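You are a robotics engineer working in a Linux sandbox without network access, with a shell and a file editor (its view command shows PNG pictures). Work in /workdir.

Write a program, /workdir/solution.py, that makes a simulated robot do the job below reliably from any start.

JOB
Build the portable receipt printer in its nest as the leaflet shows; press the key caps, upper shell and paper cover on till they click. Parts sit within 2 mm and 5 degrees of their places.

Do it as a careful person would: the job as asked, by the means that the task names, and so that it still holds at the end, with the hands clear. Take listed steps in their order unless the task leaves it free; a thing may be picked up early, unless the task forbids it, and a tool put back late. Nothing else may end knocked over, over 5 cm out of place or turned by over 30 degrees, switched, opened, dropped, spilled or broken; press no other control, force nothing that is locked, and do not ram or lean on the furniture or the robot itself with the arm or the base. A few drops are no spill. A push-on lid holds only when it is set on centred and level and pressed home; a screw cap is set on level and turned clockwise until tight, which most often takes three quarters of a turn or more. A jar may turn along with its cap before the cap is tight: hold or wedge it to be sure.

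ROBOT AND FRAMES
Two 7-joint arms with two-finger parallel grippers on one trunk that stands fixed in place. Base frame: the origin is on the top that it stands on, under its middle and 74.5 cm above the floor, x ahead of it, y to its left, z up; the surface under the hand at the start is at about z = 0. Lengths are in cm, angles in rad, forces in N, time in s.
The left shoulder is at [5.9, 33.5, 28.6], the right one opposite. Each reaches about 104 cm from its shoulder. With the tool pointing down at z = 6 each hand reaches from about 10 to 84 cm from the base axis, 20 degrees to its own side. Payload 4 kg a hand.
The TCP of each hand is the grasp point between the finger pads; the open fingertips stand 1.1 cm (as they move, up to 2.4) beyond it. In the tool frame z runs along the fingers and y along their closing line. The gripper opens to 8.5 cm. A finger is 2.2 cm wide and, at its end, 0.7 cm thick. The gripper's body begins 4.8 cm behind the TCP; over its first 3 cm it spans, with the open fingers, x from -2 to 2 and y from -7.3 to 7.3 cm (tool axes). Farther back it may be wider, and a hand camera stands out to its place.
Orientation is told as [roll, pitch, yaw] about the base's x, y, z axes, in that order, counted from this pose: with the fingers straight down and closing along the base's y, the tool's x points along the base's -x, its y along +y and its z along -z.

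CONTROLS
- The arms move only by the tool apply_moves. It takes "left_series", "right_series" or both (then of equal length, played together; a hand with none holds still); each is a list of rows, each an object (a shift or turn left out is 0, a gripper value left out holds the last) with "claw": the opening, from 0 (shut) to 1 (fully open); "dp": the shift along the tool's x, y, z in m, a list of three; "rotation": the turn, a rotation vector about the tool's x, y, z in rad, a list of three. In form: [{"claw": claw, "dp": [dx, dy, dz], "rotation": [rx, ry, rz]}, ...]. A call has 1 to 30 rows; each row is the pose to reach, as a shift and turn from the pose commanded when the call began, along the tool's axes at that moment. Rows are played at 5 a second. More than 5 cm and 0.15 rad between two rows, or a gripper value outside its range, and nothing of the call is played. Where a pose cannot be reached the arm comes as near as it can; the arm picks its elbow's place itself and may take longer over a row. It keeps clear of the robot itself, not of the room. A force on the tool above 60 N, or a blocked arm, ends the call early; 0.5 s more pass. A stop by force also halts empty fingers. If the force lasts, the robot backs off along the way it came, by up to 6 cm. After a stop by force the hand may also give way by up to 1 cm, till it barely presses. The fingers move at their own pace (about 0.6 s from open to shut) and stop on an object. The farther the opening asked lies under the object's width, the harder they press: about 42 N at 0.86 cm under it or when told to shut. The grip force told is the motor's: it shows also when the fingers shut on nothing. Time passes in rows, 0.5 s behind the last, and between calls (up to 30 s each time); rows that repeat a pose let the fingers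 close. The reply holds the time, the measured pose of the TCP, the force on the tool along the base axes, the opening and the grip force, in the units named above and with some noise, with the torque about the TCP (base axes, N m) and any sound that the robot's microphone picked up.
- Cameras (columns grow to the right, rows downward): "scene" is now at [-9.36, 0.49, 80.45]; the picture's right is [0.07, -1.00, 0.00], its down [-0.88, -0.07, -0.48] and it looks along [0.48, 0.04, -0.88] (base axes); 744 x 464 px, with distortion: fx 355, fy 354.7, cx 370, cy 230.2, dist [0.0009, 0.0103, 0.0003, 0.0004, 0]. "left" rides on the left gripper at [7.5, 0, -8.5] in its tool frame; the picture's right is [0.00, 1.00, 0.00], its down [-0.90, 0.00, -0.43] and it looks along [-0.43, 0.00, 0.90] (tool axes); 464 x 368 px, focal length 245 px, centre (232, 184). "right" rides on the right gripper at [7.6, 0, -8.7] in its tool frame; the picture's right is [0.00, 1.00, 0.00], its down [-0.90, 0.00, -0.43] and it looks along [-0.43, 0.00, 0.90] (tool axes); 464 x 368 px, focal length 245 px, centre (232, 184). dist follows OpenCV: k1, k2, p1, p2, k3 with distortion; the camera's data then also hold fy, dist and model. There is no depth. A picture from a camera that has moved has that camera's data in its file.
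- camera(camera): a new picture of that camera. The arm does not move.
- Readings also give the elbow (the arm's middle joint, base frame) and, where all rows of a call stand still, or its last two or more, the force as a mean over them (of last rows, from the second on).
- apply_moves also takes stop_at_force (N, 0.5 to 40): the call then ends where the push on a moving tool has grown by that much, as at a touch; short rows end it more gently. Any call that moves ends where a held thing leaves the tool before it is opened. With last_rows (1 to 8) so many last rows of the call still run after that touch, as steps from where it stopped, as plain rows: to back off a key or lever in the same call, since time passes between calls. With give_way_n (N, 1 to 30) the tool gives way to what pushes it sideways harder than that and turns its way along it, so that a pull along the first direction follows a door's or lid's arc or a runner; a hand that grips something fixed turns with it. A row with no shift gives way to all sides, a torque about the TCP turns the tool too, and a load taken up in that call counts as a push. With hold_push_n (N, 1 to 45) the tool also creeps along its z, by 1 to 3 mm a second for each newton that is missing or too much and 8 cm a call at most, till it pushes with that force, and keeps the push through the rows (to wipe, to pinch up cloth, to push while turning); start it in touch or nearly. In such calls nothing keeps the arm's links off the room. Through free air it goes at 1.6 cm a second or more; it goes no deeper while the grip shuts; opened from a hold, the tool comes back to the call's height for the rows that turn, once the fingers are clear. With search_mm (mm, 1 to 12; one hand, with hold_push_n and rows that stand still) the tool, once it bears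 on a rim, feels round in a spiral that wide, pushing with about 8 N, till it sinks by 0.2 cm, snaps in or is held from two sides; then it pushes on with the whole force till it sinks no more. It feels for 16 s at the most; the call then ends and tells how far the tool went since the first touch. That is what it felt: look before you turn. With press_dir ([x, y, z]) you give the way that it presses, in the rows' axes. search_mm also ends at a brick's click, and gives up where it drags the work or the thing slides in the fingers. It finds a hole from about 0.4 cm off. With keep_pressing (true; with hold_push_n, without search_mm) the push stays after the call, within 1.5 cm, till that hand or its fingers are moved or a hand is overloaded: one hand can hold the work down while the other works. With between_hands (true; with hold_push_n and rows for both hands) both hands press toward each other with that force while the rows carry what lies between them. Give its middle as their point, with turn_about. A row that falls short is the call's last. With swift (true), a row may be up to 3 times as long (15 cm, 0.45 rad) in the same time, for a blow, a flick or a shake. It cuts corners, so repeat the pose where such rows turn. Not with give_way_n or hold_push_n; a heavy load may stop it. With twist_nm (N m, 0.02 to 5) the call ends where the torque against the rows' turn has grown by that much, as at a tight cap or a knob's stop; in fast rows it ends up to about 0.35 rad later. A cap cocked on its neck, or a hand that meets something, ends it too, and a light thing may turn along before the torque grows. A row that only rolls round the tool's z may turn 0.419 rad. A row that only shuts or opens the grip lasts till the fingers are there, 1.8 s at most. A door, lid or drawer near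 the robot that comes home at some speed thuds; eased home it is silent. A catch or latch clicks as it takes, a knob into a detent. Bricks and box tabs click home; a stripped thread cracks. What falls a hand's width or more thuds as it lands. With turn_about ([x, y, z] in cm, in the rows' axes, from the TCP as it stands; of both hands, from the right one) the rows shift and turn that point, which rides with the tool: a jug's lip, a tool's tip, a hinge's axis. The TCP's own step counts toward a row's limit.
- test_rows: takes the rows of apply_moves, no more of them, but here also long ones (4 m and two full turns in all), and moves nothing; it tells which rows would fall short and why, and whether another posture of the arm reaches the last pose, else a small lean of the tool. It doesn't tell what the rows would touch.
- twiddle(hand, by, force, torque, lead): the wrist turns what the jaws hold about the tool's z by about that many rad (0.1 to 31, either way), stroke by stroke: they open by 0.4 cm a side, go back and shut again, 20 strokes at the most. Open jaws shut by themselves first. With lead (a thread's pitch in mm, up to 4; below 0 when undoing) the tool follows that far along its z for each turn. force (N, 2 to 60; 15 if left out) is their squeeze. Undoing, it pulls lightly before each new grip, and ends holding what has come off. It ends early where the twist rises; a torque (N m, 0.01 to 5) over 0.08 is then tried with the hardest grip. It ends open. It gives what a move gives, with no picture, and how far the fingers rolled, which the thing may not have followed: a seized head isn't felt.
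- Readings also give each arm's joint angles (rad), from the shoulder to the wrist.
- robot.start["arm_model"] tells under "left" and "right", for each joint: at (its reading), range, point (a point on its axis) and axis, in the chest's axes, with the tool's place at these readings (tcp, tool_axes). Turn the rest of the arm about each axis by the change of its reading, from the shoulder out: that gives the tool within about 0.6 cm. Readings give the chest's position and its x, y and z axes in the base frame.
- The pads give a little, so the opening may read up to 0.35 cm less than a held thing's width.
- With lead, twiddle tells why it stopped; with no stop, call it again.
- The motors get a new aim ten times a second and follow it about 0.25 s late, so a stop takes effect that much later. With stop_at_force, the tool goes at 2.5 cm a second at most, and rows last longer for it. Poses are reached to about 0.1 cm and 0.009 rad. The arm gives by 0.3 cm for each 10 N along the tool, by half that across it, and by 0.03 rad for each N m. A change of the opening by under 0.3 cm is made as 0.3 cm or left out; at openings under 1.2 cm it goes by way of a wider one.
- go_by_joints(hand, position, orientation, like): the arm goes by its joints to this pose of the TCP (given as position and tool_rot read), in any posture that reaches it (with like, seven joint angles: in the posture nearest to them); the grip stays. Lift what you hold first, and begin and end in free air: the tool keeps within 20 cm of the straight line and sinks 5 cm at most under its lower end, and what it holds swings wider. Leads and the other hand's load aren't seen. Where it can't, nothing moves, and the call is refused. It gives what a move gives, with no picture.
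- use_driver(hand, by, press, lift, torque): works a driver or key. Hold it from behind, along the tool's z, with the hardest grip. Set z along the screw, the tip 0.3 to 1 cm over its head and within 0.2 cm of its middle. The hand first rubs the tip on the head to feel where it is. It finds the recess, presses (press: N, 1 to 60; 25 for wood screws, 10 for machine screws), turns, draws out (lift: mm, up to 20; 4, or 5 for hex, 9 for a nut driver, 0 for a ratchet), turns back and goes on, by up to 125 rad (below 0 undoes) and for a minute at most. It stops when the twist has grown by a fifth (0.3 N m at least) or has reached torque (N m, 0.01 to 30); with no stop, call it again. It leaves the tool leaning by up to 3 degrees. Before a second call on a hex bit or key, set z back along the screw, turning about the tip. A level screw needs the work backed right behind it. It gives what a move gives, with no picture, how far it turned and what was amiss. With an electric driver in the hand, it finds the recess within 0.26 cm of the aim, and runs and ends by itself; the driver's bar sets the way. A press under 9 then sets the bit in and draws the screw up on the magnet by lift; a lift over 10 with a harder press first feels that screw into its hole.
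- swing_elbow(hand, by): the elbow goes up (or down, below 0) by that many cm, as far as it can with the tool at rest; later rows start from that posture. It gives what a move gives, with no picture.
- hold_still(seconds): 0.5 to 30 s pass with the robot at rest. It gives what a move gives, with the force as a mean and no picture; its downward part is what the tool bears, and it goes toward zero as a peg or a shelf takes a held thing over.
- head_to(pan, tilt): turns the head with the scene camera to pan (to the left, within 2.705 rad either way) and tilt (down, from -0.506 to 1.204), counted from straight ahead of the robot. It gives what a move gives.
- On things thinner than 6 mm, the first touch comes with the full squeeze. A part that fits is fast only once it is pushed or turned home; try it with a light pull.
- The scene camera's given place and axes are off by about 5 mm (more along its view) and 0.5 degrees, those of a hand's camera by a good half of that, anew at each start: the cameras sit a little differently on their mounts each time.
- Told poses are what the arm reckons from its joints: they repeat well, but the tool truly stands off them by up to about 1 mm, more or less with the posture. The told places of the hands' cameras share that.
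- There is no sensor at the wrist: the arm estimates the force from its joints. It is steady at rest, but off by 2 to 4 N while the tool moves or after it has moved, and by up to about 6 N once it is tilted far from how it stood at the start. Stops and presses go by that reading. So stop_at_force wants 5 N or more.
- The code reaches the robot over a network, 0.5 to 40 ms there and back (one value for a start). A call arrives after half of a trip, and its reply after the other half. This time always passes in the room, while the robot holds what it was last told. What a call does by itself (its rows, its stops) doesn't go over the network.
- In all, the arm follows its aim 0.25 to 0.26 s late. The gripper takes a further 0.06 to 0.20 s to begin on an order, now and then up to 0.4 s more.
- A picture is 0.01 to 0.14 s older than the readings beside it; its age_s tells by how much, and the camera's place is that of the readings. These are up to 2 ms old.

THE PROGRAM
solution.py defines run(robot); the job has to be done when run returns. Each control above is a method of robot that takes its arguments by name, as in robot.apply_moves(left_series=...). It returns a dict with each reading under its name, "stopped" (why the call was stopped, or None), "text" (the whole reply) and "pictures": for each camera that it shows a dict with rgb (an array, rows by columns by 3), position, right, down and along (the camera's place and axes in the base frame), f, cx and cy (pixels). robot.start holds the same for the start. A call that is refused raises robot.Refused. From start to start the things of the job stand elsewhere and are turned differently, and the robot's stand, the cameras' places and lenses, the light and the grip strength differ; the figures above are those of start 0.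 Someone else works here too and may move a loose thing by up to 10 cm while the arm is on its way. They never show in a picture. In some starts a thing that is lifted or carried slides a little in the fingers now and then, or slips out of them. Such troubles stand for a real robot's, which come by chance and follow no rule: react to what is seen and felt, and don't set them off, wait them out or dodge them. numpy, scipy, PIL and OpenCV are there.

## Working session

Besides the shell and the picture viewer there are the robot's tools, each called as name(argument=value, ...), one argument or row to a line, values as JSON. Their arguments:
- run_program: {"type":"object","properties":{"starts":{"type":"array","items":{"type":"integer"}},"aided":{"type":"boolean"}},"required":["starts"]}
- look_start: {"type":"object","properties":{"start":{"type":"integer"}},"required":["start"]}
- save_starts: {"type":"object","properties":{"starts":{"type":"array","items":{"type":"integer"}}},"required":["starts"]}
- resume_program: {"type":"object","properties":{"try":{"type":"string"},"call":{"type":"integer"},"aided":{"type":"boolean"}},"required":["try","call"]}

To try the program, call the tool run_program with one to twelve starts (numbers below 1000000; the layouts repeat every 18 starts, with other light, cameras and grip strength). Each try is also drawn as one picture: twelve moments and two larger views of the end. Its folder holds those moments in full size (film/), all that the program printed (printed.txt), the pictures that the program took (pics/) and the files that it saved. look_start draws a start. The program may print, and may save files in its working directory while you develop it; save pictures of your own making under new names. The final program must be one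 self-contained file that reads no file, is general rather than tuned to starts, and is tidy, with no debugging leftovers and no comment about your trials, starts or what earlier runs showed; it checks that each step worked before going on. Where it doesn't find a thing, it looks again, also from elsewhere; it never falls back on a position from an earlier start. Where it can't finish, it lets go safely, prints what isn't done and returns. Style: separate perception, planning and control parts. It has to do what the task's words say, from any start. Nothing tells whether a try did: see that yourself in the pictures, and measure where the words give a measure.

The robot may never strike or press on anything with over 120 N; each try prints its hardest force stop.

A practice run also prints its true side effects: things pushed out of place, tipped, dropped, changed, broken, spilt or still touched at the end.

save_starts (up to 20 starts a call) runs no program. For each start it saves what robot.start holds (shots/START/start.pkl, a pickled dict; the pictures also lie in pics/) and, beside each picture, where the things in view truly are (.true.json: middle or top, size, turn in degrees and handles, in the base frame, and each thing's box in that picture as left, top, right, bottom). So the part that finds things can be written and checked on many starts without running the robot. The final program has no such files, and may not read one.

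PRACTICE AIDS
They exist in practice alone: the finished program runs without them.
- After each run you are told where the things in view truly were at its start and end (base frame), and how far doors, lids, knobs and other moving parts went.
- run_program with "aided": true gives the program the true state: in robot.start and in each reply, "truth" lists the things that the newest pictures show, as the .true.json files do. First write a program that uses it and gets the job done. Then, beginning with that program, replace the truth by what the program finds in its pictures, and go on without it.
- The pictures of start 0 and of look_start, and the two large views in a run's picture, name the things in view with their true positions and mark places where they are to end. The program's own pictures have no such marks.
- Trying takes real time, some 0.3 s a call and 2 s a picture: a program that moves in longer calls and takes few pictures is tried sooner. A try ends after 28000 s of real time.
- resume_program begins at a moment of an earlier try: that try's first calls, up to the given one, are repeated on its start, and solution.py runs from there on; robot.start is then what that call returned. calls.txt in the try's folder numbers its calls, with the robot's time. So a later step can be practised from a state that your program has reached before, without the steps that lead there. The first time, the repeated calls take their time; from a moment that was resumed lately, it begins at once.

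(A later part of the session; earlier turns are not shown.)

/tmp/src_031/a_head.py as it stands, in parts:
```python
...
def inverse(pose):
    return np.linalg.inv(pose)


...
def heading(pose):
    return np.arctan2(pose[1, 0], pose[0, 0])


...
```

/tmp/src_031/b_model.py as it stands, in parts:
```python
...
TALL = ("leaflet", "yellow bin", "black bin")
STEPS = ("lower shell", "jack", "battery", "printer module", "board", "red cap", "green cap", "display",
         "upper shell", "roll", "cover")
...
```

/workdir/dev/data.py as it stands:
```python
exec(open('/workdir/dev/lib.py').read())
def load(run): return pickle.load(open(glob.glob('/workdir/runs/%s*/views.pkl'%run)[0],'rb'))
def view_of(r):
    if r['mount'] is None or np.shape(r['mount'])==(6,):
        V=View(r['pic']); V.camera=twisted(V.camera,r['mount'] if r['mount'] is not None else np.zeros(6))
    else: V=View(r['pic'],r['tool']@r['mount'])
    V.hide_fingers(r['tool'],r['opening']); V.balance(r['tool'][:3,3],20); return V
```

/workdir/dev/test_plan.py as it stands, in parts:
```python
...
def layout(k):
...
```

```bash
cd /workdir && sed -n 330,620p src/c_see.py
```

```text
    colours, distance = render([(shape, shape.lying(0, 0, 0))], np.array([0, 0, 100.0]), np.c_[targets / 100, -np.ones(len(targets))])
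    colours = colours[np.isfinite(distance)]
    kinds, counts = np.unique(colours.round(1), axis=0, return_counts=True)
    return [colours.mean(0), *kinds[counts > 0.15 * len(colours)]]


def likely_places(view, shape, middle, reach, taken, count):
    """Points of the bench, within reach of the middle, around which the picture has the thing's colours.

    Those of a small thing may run together, so any speck of its size counts as well.
    """
    scale, span = max(0.22, shape.radius / 10), reach + 2 * shape.radius
    flat = pixel_grid(middle - span, middle + span, scale)
    points = np.dstack([flat, np.full(flat.shape[:2], shape.rests[0] + shape.middle[2])])
    pixels = view.project(points)
    seen, weight = sample(tone(view.balanced), pixels), view.shows(pixels) * (1 - 0.7 * sample(taken, pixels))
    coloured = np.max([looks_like(seen, colour, shape) for colour in main_colours(shape)], axis=0)
    places, blur = [], 0.42 * shape.radius / scale
    for alike in (coloured, 1.0)[:1 + (shape.radius < 1.5)]:
        gain = (np.maximum(alike - likeness(seen), 0) * weight).astype(np.float32)
        blobs = cv2.GaussianBlur(gain, (0, 0), blur) - cv2.GaussianBlur(gain, (0, 0), 2.2 * blur)
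        # A blob curves both ways; the ridge that a long edge makes does not.
        uu, vv, uv = (cv2.Sobel(blobs, -1, *orders, ksize=5) for orders in ((2, 0), (0, 2), (1, 1)))
        blobs *= np.clip(6 * (uu * vv - uv ** 2) / ((uu + vv) ** 2 + 1e-9), 0, 1) * (np.linalg.norm(flat - middle[:2], axis=-1) < reach)
        peaks = (blobs == cv2.dilate(blobs, np.ones((9, 9), np.uint8))) & (blobs > 0.015)
        places += [point for point in points[peaks][np.argsort(-blobs[peaks])][:count]
                   if all(np.linalg.norm(point - place) > 0.5 for place in places)]
    return places


def search(view, shape, middle, reach, others=(), count=3):
    """Looks for a thing within reach of a point; gives (score, pose) pairs, the best first."""
    taken, finds = view.outlines(others), []
    for point in likely_places(view, shape, middle, reach, taken, count):
        doubt = 0.5 * sample(taken, view.project(point[None]))[0]
        found = matches(view, shape, shape.lying(*point[:2], 0), 0.3 * shape.radius + 0.6, PI, 3 if shape.fold == 1 else 2)
        finds += [(score * (1 - doubt), pose) for score, pose in found]
        if shape.radius > 3 and max(finds, key=first)[0] > 0.45:
            break
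    return sorted(finds, key=first, reverse=True)


# ---- fine fit: move the model till its edges lie on those in the picture

class Edges:
    """How strongly the pictures show each visible edge piece of some things, at offsets from where it should be."""

    def __init__(self, views, bodies, others, span):
        self.offsets = np.arange(-span, span + 0.01, 0.25)
        self.points, self.response, self.slopes = map(np.concatenate, zip(*(self.measure(view, bodies, others) for view in views)))
        self.count = len(self.points)

    def measure(self, view, bodies, others):
        """The pieces' middles, their strength at each offset, and the pixels across them for each cm that they move."""
        pieces = [visible_edges(view, *body, [*bodies[:k], *bodies[k + 1:], *others]) for k, body in enumerate(bodies)]
        points, normals, colours = map(np.concatenate, zip(*pieces))
        keep = view.shows(view.project(points)[:, :, None] + normals[:, :, None] * np.array([-2.5, 2.5])[:, None]).all((1, 2))
        points, normals, middles = points[keep], normals[keep], points[keep, 2]
        across_edge = np.arange(self.offsets[0] - 1, self.offsets[-1] + 1.01, 0.25)
        profiles = sample(view.balanced, view.project(points)[:, :, None] + normals[:, :, None] * across_edge[:, None],
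                          cv2.INTER_CUBIC).mean(1)
        response = np.einsum("nkc,nc->nk", profiles[:, 8:] - profiles[:, :-8], unit(colours[keep, 1] - colours[keep, 0]))
        slopes = [((view.project(middles + 1e-3 * axis) - view.project(middles)) * normals[:, 2]).sum(1) for axis in np.eye(3)]
        return middles, response, np.stack(slopes, 1) / 1e-3

    def jacobian(self, frame):
        """Pixels across each edge for a twist of the thing along the axes of `frame`."""
        return np.c_[self.slopes @ frame[:3, :3], np.cross(self.points - frame[:3, 3], self.slopes) @ frame[:3, :3]]

    def support(self, moves):
        """The mean edge strength for each row of offsets."""
        index = np.clip(np.round((moves - self.offsets[0]) * 4).astype(int), 0, len(self.offsets) - 1)
        strength = self.response / np.maximum(self.response.max(1, keepdims=True), 0.12)
        return np.maximum(strength, -0.2)[np.arange(self.count), index].mean(-1)

    def peaks(self):
        """The offset of the edge nearest to each piece, and whether there is one."""
        r = self.response
        tops = (r[:, 1:-1] >= r[:, :-2]) & (r[:, 1:-1] > r[:, 2:])
        merit = tops * r[:, 1:-1] * np.exp(-0.5 * (self.offsets[1:-1] / (0.6 * self.offsets[-1])) ** 2)
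        n, k = np.arange(self.count), merit.argmax(1) + 1
        bend = np.minimum(r[n, k - 1] - 2 * r[n, k] + r[n, k + 1], -1e-6)
        return self.offsets[k] + 0.125 * np.clip((r[n, k - 1] - r[n, k + 1]) / bend, -1, 1), merit.max(1) > 0.04


def robust_step(jacobian, offsets, so_far, sigma):
    """The change that moves the edges by their offsets, ignoring strays, with a prior on the whole change."""
    step = np.zeros(len(sigma))
    for scale in (2.0, 1.2, 0.8, 0.6, 0.5, 0.5):
        weight = 1 / (1 + ((offsets - jacobian @ step) / scale) ** 2) ** 2 / 0.4 ** 2
        step = np.linalg.solve(jacobian.T @ (jacobian * weight[:, None]) + np.diag(sigma ** -2.0),
                               jacobian.T @ (weight * offsets) - so_far / sigma ** 2)
    return step


Fit = namedtuple("Fit", "pose quality count")
ON_BENCH = np.array([0.4, 0.4, 0.02, 0.002, 0.002, 0.05])


def fit(view, shape, guess, others=(), sigma=ON_BENCH, frame=None, riders=(), more_views=()):
    """Fits the edges of a thing and of the riders that move with it.

    `sigma` tells how far it may be off along the axes of `frame`, or else along level axes at its middle.
    """
    frame = pose_at(*placed(guess, shape.middle)) if frame is None else frame
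    sigma = sigma * [1, 1, 1, 1, 1, max(1, 3 / shape.radius) if shape.fold else 1e-3]

    def moved(twist):
        return [(body, twisted(frame, twist) @ inverse(frame) @ pose) for body, pose in [(shape, guess), *riders]]

    edges = Edges([view, *more_views], moved(np.zeros(6)), others, 12)
    if edges.count < 4:
        return Fit(guess, 0.0, edges.count)
    jacobian = edges.jacobian(frame)
    _, sizes, directions = np.linalg.svd(jacobian * sigma / np.sqrt(edges.count), full_matrices=False)
    grids = [np.linspace(-1.6, 1.6, 2 * int(min(10, 3.2 * size)) + 1) * (3.2 * size >= 1) for size in sizes[:3]]
    trials = np.array(list(product(*grids))) @ directions[:3]
    twist = sigma * trials[np.argmax(edges.support(trials * sigma @ jacobian.T) - 0.01 * (trials ** 2).sum(1))]
    for span in (3, 2, 2, 2):
        edges = Edges([view, *more_views], moved(twist), others, span)
        if edges.count < 4:
            return Fit(guess, 0.0, edges.count)
        offsets, found = edges.peaks()
        jacobian = edges.jacobian(twisted(frame, twist))
        step = robust_step(jacobian[found], offsets[found], twist, sigma)
        twist = twist + step
    agree = found & (np.abs(offsets - jacobian @ step) < 0.8)
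    return Fit(moved(twist)[0][1], agree.sum() / (edges.count + 4), edges.count)


def offset(shape, a, b):
    """How far a thing's middle moves, and how far it turns, between two poses."""
    return np.linalg.norm(placed(a, shape.middle) - placed(b, shape.middle)), np.linalg.norm(twist_between(a, b)[3:])


def best_fit(view, shape, finds, others=(), sigma=ON_BENCH):
    """Fits the likeliest of the rough finds, at each height that the thing may lie at, and keeps the best."""
    fits = [Fit(np.eye(4), 0.0, 0)]
    for score, pose in [find for find in finds if find[0] > 0.6 * finds[0][0]][:4]:
        top = placed(pose, [0, 0, shape.top])
        for rest in shape.rests if pose[2, 3] in shape.rests else [pose[2, 3]]:
            found = fit(view, shape, shifted(pose, (view.eye - top) / (view.eye - top)[2] * (rest - pose[2, 3])), others, sigma)
            score = Likeness(view, shape, found.pose).colour_scores(found.pose)[0]
            fits.append(found._replace(quality=found.quality * min(1.0, 0.6 + score) * (score > 0.05)))
    return max(fits, key=lambda found: found.quality)


ASKEW = np.array([0.12, 0.12, 0.12, 0.03, 0.03, 0.03])


def right_way_up(views, shape, pose):
    """The pose, turned over if the pictures show the thing's dark mark on its other face."""
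    mark, middle, half = shape.centres[-1], shape.middle, shape.halves[-1]
    ways = np.array([(1, 0, 0), (-1, 0, 0), (0, 1, 0), (0, -1, 0)])

    def shade(pose):
        """The mark's brightness as a share of its rim's; between that of a dark and a plain face where it is hidden."""
        outward = unit(pose[:3, :3] @ (mark - middle))
        values = [sample(view.rgb, view.project(placed(pose, mark + np.array([0.1 * ways, (shape.half + half) / 2 * ways]))))
                  .mean(-1).min(1) for view in views if outward @ unit(view.eye - pose[:3, 3]) > 0.2]
        return min((inside / rim for inside, rim in values), default=0.8)

    return min(pose, pose @ pose_at(z=shape.top, roll=PI), key=shade)


def any_pose(views, shape, point, reach, top, others):
    """Fits a thing near a point that may lie on any side, aslant, and on other things that are up to `top` high."""
    compares = [Likeness(view, shape, pose_at(*point[:2], top / 2)) for view in views]
    step, dice = max(0.25, shape.radius / 9), np.random.default_rng(0)

    def edge_scores(pose, shifts, slack):
        return np.mean([c.edge_scores(pose, shifts, c.view.slopes(int(slack / c.pixel + 0.5))) for c in compares], axis=0)

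    def colour_scores(pose, shifts=np.zeros((1, 3))):
        return np.mean([c.colour_scores(pose, shifts) for c in compares], axis=0)

    def best_shift(pose, reach):
        """The pose at the best place within reach and at any height, with its score."""
        pose, offsets = raised(pose, -shape.bottom(pose)), np.arange(-reach, reach + step, step)
        shifts = np.array(list(product(offsets, offsets, np.arange(-step, top + step, 1.5 * step))))
        scores = edge_scores(pose, shifts, 0.7 * step)
        best = np.argsort(-scores)[:40]
        scores = scores[best] * np.sqrt(0.1 + colour_scores(pose, shifts[best]))
        return scores.max(), shifted(pose, shifts[best[scores.argmax()]])

    def moved(pose, twist):
        frame = pose_at(*placed(pose, shape.middle))
        return twisted(frame, twist) @ inverse(frame) @ pose

    def refined(pose):
        """The fit that a rough pose leads to, with its score."""
        for scale in (1.0, 0.5, 0.25):
            twists = dice.normal(size=(1500, 6)) * scale * np.array([*[step] * 3, *[0.05 + 0.4 / shape.radius] * 2, 0.12])
            pose = moved(pose, twists[np.argsort(-edge_scores(pose, twists, 0.5 * scale * step))[:15]].mean(0))
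        pose, quality, count = fit(views[0], shape, pose, others, ASKEW, pose @ pose_at(*shape.middle), more_views=views[1:])
        quality *= min(1.0, 0.6 + 2 * colour_scores(pose)[0]) * (count + 4) / (count + 12) * (0.9 if pose[2, 2] < -0.5 else 1.0)
        return quality * edge_scores(pose, np.zeros((1, 3)), 0.04)[0], Fit(pose, quality, count)

    def best_of(finds, count):
        return [find for _, find in sorted(finds, key=first, reverse=True)[:count]]

    level = [best_shift(pose_at(*point[:2], 0, yaw) @ shifted(lie, -placed(lie, shape.middle)), reach)
             for lie, yaw in product(shape.lies, np.arange(0, 2 * PI, PI / 12))
             if is_toppled(lie) or yaw < (2 * PI / shape.fold if shape.fold else 0.1)]
    fits = [refined(pose) for pose in best_of(level, 7)]
    if best_of(fits, 1)[0].quality < 0.72:
        slants = [slant * np.array([0, 0, 0, np.cos(way), np.sin(way), 0])
                  for slant, count in ((0.3, 6), (0.6, 12), (0.9, 12)) for way in np.arange(count) * 2 * PI / count]
        aslant = [best_shift(moved(pose, slant), 3 * step) for pose, slant in product(best_of(level, 5), slants)]
        fits += [refined(pose) for pose in best_of(aslant, 8)]
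    found = best_of(fits, 1)[0]
    return found._replace(pose=right_way_up(views, shape, found.pose)) if shape.marked else found


def calibrate(views, shape, guess, swing, others):
    """How a hand camera truly sits (a twist from its told pose) and where the thing lies, from several views of it."""
    sigma = np.array([0.4, 0.4, 0.4, 0.01, 0.01, 0.01, 2.0, 2.0, 1e-3, 1e-4, 1e-4, 0.2])
    told = [view.camera for view in views]
    loose = np.array([0.35, 0.35, 0.35, 0.008, 0.008, 0.03])
    guess = best_fit(views[0], shape, matches(views[0], shape, guess, 2.5, swing, 3), others, loose).pose
    guess = shape.lying(*guess[:2, 3], heading(guess), min(shape.rests, key=lambda rest: abs(rest - guess[2, 3])))
    seen = [best_fit(view, shape, matches(view, shape, guess, 1.5, 0.2), others, loose).pose for view in views]
    state = np.zeros(12)
    for spell in range(4):
        rows, offsets, count = [], [], 0
        pose = twisted(guess, state[6:])
        for view, camera, own in zip(views, told, seen):
            view.camera = twisted(camera, state[:6])
            edges = Edges([view], [(shape, pose if spell else own)], others, 2.5)
            offset, found = edges.peaks()
            if not spell:
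                offset = offset + edges.jacobian(pose) @ twist_between(pose, own)
            rows.append(np.c_[-edges.jacobian(view.camera), edges.jacobian(pose)][found])
            offsets.append(offset[found])
            count += edges.count
        rows, offsets = np.concatenate(rows), np.concatenate(offsets)
        if spell:
            step = robust_step(rows, offsets, state, sigma)
        else:
            step = np.linalg.solve(rows.T @ rows + np.diag(sigma ** -2.0), rows.T @ offsets)
        state = state + step
    return state[:6], Fit(twisted(guess, state[6:]), np.sum(np.abs(offsets - rows @ step) < 0.8) / (count + 2), count)


# ---- the whole bench, from the head camera

SEARCH_ORDER = ("nest", "leaflet", "yellow bin", "black bin", "upper shell", "lower shell", "board", "battery", "roll",
                "printer module", "cradle", "cover", "red cap", "green cap", "display", "jack")


def facing(views, nest):
    """The nest's pose, turned round if the pictures show its yellow label at the other end."""
    strips = np.array([[[(x, y + dy, 0.82) for dy in (-0.3, 0, 0.3)] for x in (-1.2, 0, 1.2)] for y in (-8.19, 8.19, -5, 5)])
    votes = 0.0
    for view in views:
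        pixels = view.project(placed(nest, strips))
        yellow = np.median(tone(sample(view.balanced, pixels))[..., 2].max(2), axis=1)
        votes += (np.clip(yellow[:2] - yellow[2:].max() - 1.2, -1, 2) * view.shows(pixels[:2]).all((1, 2))) @ [1, -1]
    return nest if votes >= 0 else nest @ pose_at(yaw=PI)


def leaflet_pose(view, nest):
    """The leaflet leans on the wall behind the nest. It is hardly brighter than the wall, so only its edges count."""
    shape = SHAPES["leaflet"]
    guess = nest @ shape.lying(0, 21.5, 0)
    shifts = np.array([nest[:3, :2] @ offset for offset in pixel_grid((-15, -4), (15.1, 4.1), 0.5).reshape(-1, 2)])
    scores = Likeness(view, shape, guess).edge_scores(guess, shifts, view.slopes(2))
    return shifted(guess, shifts[np.argmax(scores - 0.003 * np.linalg.norm(shifts, axis=1))])


def sightings(view, name, things):
    """The places where the head camera's picture may show a thing, the likeliest first, as (score, pose) pairs."""
    shape = SHAPES[name]
    others = [(SHAPES[n], pose) for n, pose in things.items() if n not in (name, "board rest")]
    if name == "nest":
        rough = search(view, shape, np.zeros(3), 80, others, 4)
    elif name == "leaflet":
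        return [(1.0, leaflet_pose(view, things["nest"]))]
    else:
        rough = search(view, shape, things["nest"][:3, 3], 70 if name in TALL else 52, others, 3 if shape.radius > 3 else 10)
    finds = []
    for score, pose in rough:
        if score > 0.12 and all(np.linalg.norm(pose[:3, 3] - other[:3, 3]) > shape.radius for _, other in finds):
            finds.append((score, pose))
    if finds and shape.radius > 5:
        pose = fit(view, shape, finds[0][1], others, 2 * ON_BENCH).pose
        finds[0] = finds[0][0], facing([view], pose) if name == "nest" else pose
    return finds
```

```bash
cd /workdir && cat dev/test_plan.py; cat dev/lib.py | head -40; ls shots | tr '\n' ' '; sed -n '/==== battery/,/==== printer/p' runs/032_start216/log.txt | grep -v "picture\|^park" | cut -c1-170 | head -40
```

```text
exec(open('/workdir/dev/data.py').read())
def layout(k):
    th={}
    for j in (k+36,k):
        for cam in ('left','right','scene'):
            try: T=json.load(open('/workdir/shots/%d/pics/000_%s.true.json'%(j,cam)))
            except FileNotFoundError: continue
            th.update({NAMES[t['name']]:true_pose(t) for t in (T['things'] if isinstance(T,dict) else T)})
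    S=pickle.load(open('/workdir/shots/%d/start.pkl'%k,'rb'))
    if 'nest' not in th:
        V=View(S['pictures']['scene']); V.balance(np.array([25.,0,0]),45); th['nest']=sightings(V,'nest',{})[0][1]
    th['nest'][2,3]=0
    return S,th
if __name__=='__main__':
  for k in map(int,sys.argv[1:]):
    S,th=layout(k); P=Planner(S,th); out=[]
    P.bench.bare[:]=1; P.bench.supports+=[p[:3,3] for n,p in th.items() if n not in TALL]
    for n in STEPS:
        if n in th:
            t0=time.time(); se=P.seatings(n); d=sorted(P.direct(n,th[n],se),key=first)
            if not d or d[0].cost>6:
                s=P.staged(n,se) if se else []
                f=lambda p:'%.1f %s w%.1f t%.2f'%(p.cost,p.side[0],p.grip.width,np.arccos(min(1,-p.hold[2,2])))
                out.append('%s %s seat %s direct %s staged %s %.0fs'%(n,th[n][:2,3].round(0),f(min((p[0] for p in se),key=first)) if se else 'NONE',f(d[0]) if d else '-',f(s[0]) if s else 'NONE',time.time()-t0))
        else: out.append(n+' unseen')
        st=SHAPES[n].seat; th[n]=th[st.host]@st.pose
    print(k,'\n    '.join(out),flush=True)
import pickle,json,glob,time,sys
for _f in sorted(glob.glob('/workdir/src/[a-f]_*.py')): exec(compile(open(_f).read(),_f,'exec'))
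np.set_printoptions(precision=3,suppress=True,linewidth=150)
NAMES={'grey lower shell':'lower shell','blue battery pack':'battery','charging jack':'jack','yellow-labelled printer module':'printer module','green control board':'board','display module':'display','white paper roll':'roll','green key cap':'green cap','red key cap':'red cap','orange upper shell':'upper shell','smoked paper cover':'cover','leaflet':'leaflet','roll cradle':'cradle','black parts bin':'black bin','yellow parts bin':'yellow bin','board rest':'board rest','nest':'nest'}
def true_pose(t):
    n=NAMES[t['name']]; c=t['centre']; y=np.radians(t['yaw']); sh=SHAPES[n]
    if n=='leaflet': return pose_at(c[0],c[1],0,y)@pose_at(0,-9.5,0,roll=sh.lean)
    return sh.lying(c[0],c[1],y,(1.4 if c[2]>1.5 else 0) if n=='board' else max(0,round(c[2]-1.5,1)) if n=='roll' else 0)
def tool_pose(p,R):
    T=np.eye(4); T[:3,:3]=R; T[:3,3]=p; return T
def draw(view,shape,pose,others=(),half=None,size=400,gamma=0.7):
    c=placed(pose,shape.middle); u,w=view.project(c); half=half or np.linalg.norm(shape.half)*1.25; k=size/(2*half*view.focal[0]/view.depth(c))
    M=np.array([[k,0,size/2-k*u],[0,k,size/2-k*w]])
    im=(255*(view.rgb.clip(0,255)/255.)**gamma).astype(np.uint8); im[...,2]=np.where(view.hidden>0,np.minimum(255,im[...,2].astype(int)+50),im[...,2])
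    im=cv2.warpAffine(im,M,(size,size),flags=cv2.INTER_CUBIC)
    e=Edges([view],[(shape,pose)],others,2)
    if e.count:
        o,f=e.peaks()
        for p,oo,ff in zip(view.project(e.points)@M[:,:2].T+M[:,2],o,f):
            cv2.circle(im,tuple(np.round(p*8).astype(int).tolist()),10,(0,255,0) if ff and abs(oo)<0.8 else (255,0,255),-1,cv2.LINE_AA,3)
    return im
def grid_save(ims,cols,out='/tmp/m0.png'):
    ims=list(ims)+[ims[0]*0]*(-len(ims)%cols)
    cv2.imwrite(out,np.concatenate([np.concatenate(ims[i:i+cols],1) for i in range(0,len(ims),cols)])[...,::-1])
def label(im,t): cv2.putText(im,t,(3,14),0,0.45,(255,255,0),1); return im
0 1 10 11 12 13 14 15 16 17 2 3 36 37 38 39 4 40 41 42 43 44 45 46 47 48 49 5 50 51 52 53 59 6 61 7 8 9 ==== battery at call 82
next_part battery
approach battery 
  [84] 153.3 l n23  [-1.19, 64.19, 13.04] yaw -0.34 F [0.8, 0.6, -0.3] o 8.53 j -0.9 0.5 1.2 -0.3  
  [86] 159.1 r n26  [29.51, 0.74, 10.4] yaw 1.57 F [-0.3, 1.0, -1.7] o 8.53 j 1.5 0.6 0.8 -2.0  
      fit nest q0.82 n256 [ 0.07 -0.05  0.04] [ 0.2 -0.1  0.2]  | guess 
      fit lower shell q0.86 n174 [-0.02  0.01  0.01] [ 0.  -0.   0.2] vs truth [ 0.02 -0.09 -0.25] 0.2 | guess [ 0.02 -0.11 -0.26] 0.1
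   TROUBLE in approach no hand can get at the battery
free_hands 
next_part battery
approach battery 
  [89] 162.2 l n4  [-10.02, 60.65, 13.02] yaw -0.04 F [0.1, 1.7, 0.2] o 8.53 j -1.2 0.5 1.2 -0.2  
  [91] 164.7 r n10  [10.93, 23.69, 9.01] yaw 2.71 F [0.2, 0.5, -1.8] o 5.51 j 1.5 0.8 0.3 -1.4  
      best battery q0.53 n30 [10.68 23.74  0.  ] vs truth [ 0.08 -0.16 -0.05] 0.3
      best battery q0.53 n30 [10.57 23.79  0.  ] vs truth [-0.03 -0.11 -0.05] 0.2
      fit battery q0.53 n30 [ 0.02 -0.08 -0.  ] [-0.  -0.   0.1] vs truth [-0.03 -0.11 -0.05] 0.2 | guess [-0.01 -0.03 -0.05] 0.1
take battery right cost 9.1 grip [0.   0.   1.15 1.57 3.7 ] open 5.5 tilt 0.25 final False
  [93] 168.0 r n4  [11.07, 23.54, 5.84] yaw 2.71 F [0.1, 1.0, -0.3] o 5.51 j 1.5 0.8 0.3 -1.4  
      fit battery q0.09 n30 [ 0.    0.66 -0.  ] [-0.  -0.  -1.5] vs truth [ 5.76  0.54 -0.05] -5.3 | guess [ 5.48 -0.06 -0.05] -3.7
   TROUBLE in take the battery has moved
free_hands 
  [95] 169.3 r n3  [11.03, 23.58, 9.0] yaw 2.71 F [0.5, -0.5, 0.2] o 5.51 j 1.5 0.8 0.3 -1.4  
next_part battery
approach battery 
  [97] 178.6 r n10  [29.68, 0.58, 10.46] yaw 1.57 F [-1.6, -0.2, -1.3] o 8.53 j 1.5 0.6 0.7 -2.0  
      fit nest q0.87 n267 [0.02 0.   0.05] [ 0.1 -0.1 -0.2]  | guess 
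      fit lower shell q0.88 n174 [-0.02  0.    0.01] [ 0.  -0.   0.1] vs truth [ 0.03 -0.09 -0.25] 0.2 | guess [ 0.03 -0.11 -0.26] 0.0
  [100] 182.2 r n10  [10.9, 23.59, 9.03] yaw 2.71 F [0.4, 0.4, 0.4] o 5.51 j 1.7 0.8 0.4 -1.7  
      best battery q0.66 n25 [ 5.18 23.76 -0.  ] vs truth [-0.02 -0.04 -0.06] 0.6
      best battery q0.00 n0 [0. 0. 0.] 
      fit battery q0.06 n30 [ 0.    0.63 -0.  ] [-0.  -0.  -1.1] vs truth [ 5.74  0.51 -0.05] -4.8 | guess [ 5.48 -0.06 -0.05] -3.7
  [102] test right hand would fall short: row 2, 3, 4, 5, 6, 7, 8, 9, 10, 11, 12, 13, 14, 15, 16, 17, 18, 19 (row 2: the arm would meet the robot's body; short by 1.1 cm 
  [103] test right hand would fall short: row 2, 3, 4, 5, 6, 7, 8, 9, 10, 11, 12, 13, 14, 15, 16, 17, 18, 19, 20 (row 2: the arm would meet the robot's body; short by 1.1
  [104] test right hand would fall short: row 2, 3, 4, 5, 6, 7, 8, 9, 10, 11, 12, 13, 14, 15, 16, 17, 18, 19 (row 2: the arm would meet the robot's body; short by 0.9 cm 
  [105] test right hand would fall short: row 2, 3, 4, 5, 6, 7, 8, 9, 10, 11, 12, 13, 14, 15, 16, 17, 18, 19 (row 2: the arm would meet the robot's body; short by 0.9 cm 
  [106] test right hand would fall short: row 2, 3, 4, 5, 6, 7, 8, 9, 10, 11, 12, 13, 14, 15, 16, 17, 18, 19 (row 2: the arm would meet the robot's body; short by 1.1 cm 
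  [107] test right hand would fall short: row 2, 3, 4, 5, 6, 7, 8, 9, 10, 11, 12, 13, 14, 15, 16, 17, 18, 19 (row 2: the arm would meet the robot's body; short by 0.9 cm 
  [108] test right hand would fall short: row 2, 3, 4, 5 (row 2: the arm would meet the robot's body; short by 1.5 cm and 0.175 rad; another posture of the arm reaches th
  [110] 193.0 r n30  [12.96, 15.48, 8.97] yaw 0.28 F [1.3, 1.0, -3.0] o 5.51 j 1.5 0.7 -0.3 1.1  
  [111] 195.5 r n8  [4.82, 22.93, 8.99] yaw 1.22 F [1.4, 0.8, -1.5] o 8.53 j 1.5 0.7 -0.4 1.4  
```

```bash
cd /workdir && cat > /tmp/a4.py <<'EOF'
src=open('/workdir/dev/test_plan.py').read().split("if __name__")[0]; exec(src)
np.set_printoptions(precision=0,suppress=True,linewidth=220)
L={}
print('   robot(x,y,yaw)  '+' '.join('%-10s'%n[:9] for n in STEPS+('cradle','leaflet')))
for k in range(18):
    S,th=layout(k); N=inverse(th['nest']); L[k]=(S,{n:N@p for n,p in th.items()},N)
    print('%2d %4.0f %4.0f %4.0f  '%(k,N[0,3],N[1,3],np.degrees(heading(N))),' '.join('%4.0f,%-5.0f'%tuple(L[k][1][n][:2,3]) if n in th else '    -     ' for n in STEPS+('cradle','leaflet')), [(n[:1],L[k][1][n][:2,3].round()) for n in TALL[1:] if n in th])
pickle.dump({k:({a:b for a,b in v[0].items() if a!='pictures'},v[1],v[2]) for k,v in L.items()},open('/workdir/dev/layouts.pkl','wb'))
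for k in range(18): print(k,L[k][0]['left_position'],L[k][0]['right_position'],L[k][0]['head pan, tilt'])
EOF
python3 /tmp/a4.py
```

```text
   robot(x,y,yaw)  lower she  jack       battery    printer m  board      red cap    green cap  display    upper she  roll       cover      cradle     leaflet   
 0    2  -31   90    -14,-0       1,-17    -22,-20    -27,21     -13,15       8,2       29,-19     31,-3      15,7       23,-13     12,-6      24,-5       2,21    [('b', array([51., 35.]))]
 1   12  -32   90    -17,-5       4,-12    -36,-6     -26,22      -9,12      24,-7      -5,-13      1,12      15,8       37,-2      12,-12     28,0        2,22    [('y', array([-51.,  34.])), ('b', array([51., 34.]))]
 2    1  -32   90    -35,13     -11,-16    -17,-19    -32,-3     -10,3       29,29       7,9        1,-11     15,5       32,8       22,-26     27,0       -0,22    [('b', array([51., 34.]))]
 3   -4  -26   89    -14,-3     -38,-4     -30,-10    -37,16     -14,12       5,-9       9,-26      5,13      14,0       33,-9      29,16      27,0       -6,22    [('y', array([-51.,  35.])), ('b', array([51., 34.]))]
 4    2  -32   90    -19,-6     -30,-17    -39,4      -23,11     -11,9       27,-9       6,-13      4,13      13,6       23,-18     36,15      27,0       -2,21    [('b', array([50., 34.]))]
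 5  -24   14  -90     -9,-19    -22,3      -31,-1     -35,21      -4,14      37,10       7,15      12,-2      20,-21     39,4       38,-11       -          -      []
 6    1  -32   90    -15,-10    -27,-17    -22,3      -32,12     -10,8       29,6       34,1       15,-4      14,7       23,-8      33,16      27,-1       1,20    [('b', array([50., 33.]))]
 7   21  -11  135    -17,-1      -4,14     -30,11     -33,-1     -14,13       0,10      20,8       12,-6      35,-15     12,-14     13,3         -         3,20    [('y', array([-52.,  34.]))]
 8    1  -21   90    -21,2      -34,10     -28,15     -20,-14     -8,15       7,8       23,-18     25,28      16,1       34,10      15,-20     27,1        0,21    [('y', array([-52.,  35.]))]
 9   10  -31   90    -14,-3      -9,-15    -34,-9     -26,-5     -20,14       8,-6      19,-8      29,-5      14,8        5,-16     31,15      26,1       -2,21    [('y', array([-53.,  35.]))]
10    2  -32   91     -1,-19    -17,0      -20,-29    -35,5      -15,13      38,13      19,13      33,-2      18,-14     14,1       -5,13      27,0        2,22    []
11   10  -32   90    -22,-7       4,16      -8,-20    -22,7       -9,15      11,-17     34,-6      24,20      13,-1     -16,-3      37,12      26,0       -1,22    [('y', array([-53.,  34.]))]
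12    1  -32   90    -32,-3     -32,22      -7,-18    -24,10      -9,10      11,11      -1,-17     -7,1       16,-2      -5,17      29,12      27,-0       2,22    [('y', array([-52.,  34.]))]
13    1  -33   90    -19,-4      -3,14     -17,-23    -35,20     -21,13       8,-18     -7,8       28,15      11,-2      36,6       -0,-20     27,-1      -2,19    [('y', array([-52.,  32.]))]
14    2  -31   90    -14,-8     -22,-5     -38,2      -26,15      -9,13       1,16      17,-6      23,9       11,9        1,4       32,-12     28,1        3,21    [('y', array([-52.,  34.]))]
15    1  -31   90    -13,-10    -23,-10    -15,4      -24,5      -14,16      18,-17     30,-10     -6,16      12,10      -1,-14     24,15      28,0       -6,23    [('y', array([-51.,  35.]))]
16   -8  -33   90    -13,-15    -22,-7     -12,6      -31,-20    -24,6        9,-5      27,9        6,-17     15,8        2,-14     17,-7      28,-1       2,20    [('y', array([-51.,  33.])), ('b', array([51., 33.]))]
17    5  -32   89    -19,-4      -5,14     -35,-7       3,-19    -19,12       1,12      27,-6      40,9       12,-9      36,-5      27,12      27,-0      -0,21    []
0 [42.18, 18.39, 34.59] [48.29, -24.91, 30.35] [0.075, 1.073]
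1 [52.98, 30.87, 28.1] [43.63, -14.58, 26.08] [0.417, 0.93]
2 [44.57, 11.24, 31.45] [48.46, -24.58, 28.35] [0.026, 1.119]
3 [43.22, 15.68, 27.15] [44.56, -31.17, 27.16] [0.288, 1.063]
4 [42.99, 16.29, 29.54] [46.94, -27.37, 29.99] [0.01, 1.152]
5 [42.35, 46.16, 34.41] [37.38, 4.27, 29.31] [0.412, 1.148]
6 [44.72, 10.64, 27.56] [49.55, -22.38, 31.45] [-0.031, 1.093]
7 [52.39, 34.62, 26.82] [45.29, -8.1, 30.04] [-0.089, 1.201]
8 [50.3, 20.64, 25.54] [44.21, -12.56, 28.37] [0.157, 1.117]
9 [49.11, 37.82, 27.11] [37.61, -0.48, 34.69] [0.487, 1.084]
10 [41.34, 20.01, 33.66] [43.3, -15.59, 26.89] [0.023, 1.094]
11 [46.5, 28.15, 30.88] [37.35, -4.6, 30.77] [0.243, 1.201]
12 [44.79, 30.77, 25.96] [43.82, -13.81, 28.59] [0.086, 1.087]
13 [43.42, 15.23, 25.35] [43.15, -15.83, 31.21] [-0.148, 1.148]
14 [45.93, 28.95, 28.81] [43.29, -15.58, 26.64] [0.021, 1.094]
15 [48.05, 25.39, 24.33] [36.68, -8.31, 34.13] [0.002, 1.101]
16 [53.44, 9.8, 24.79] [48.2, -25.08, 26.43] [-0.003, 1.143]
17 [41.38, 20.0, 33.05] [43.37, -15.3, 32.32] [0.017, 1.112]
```

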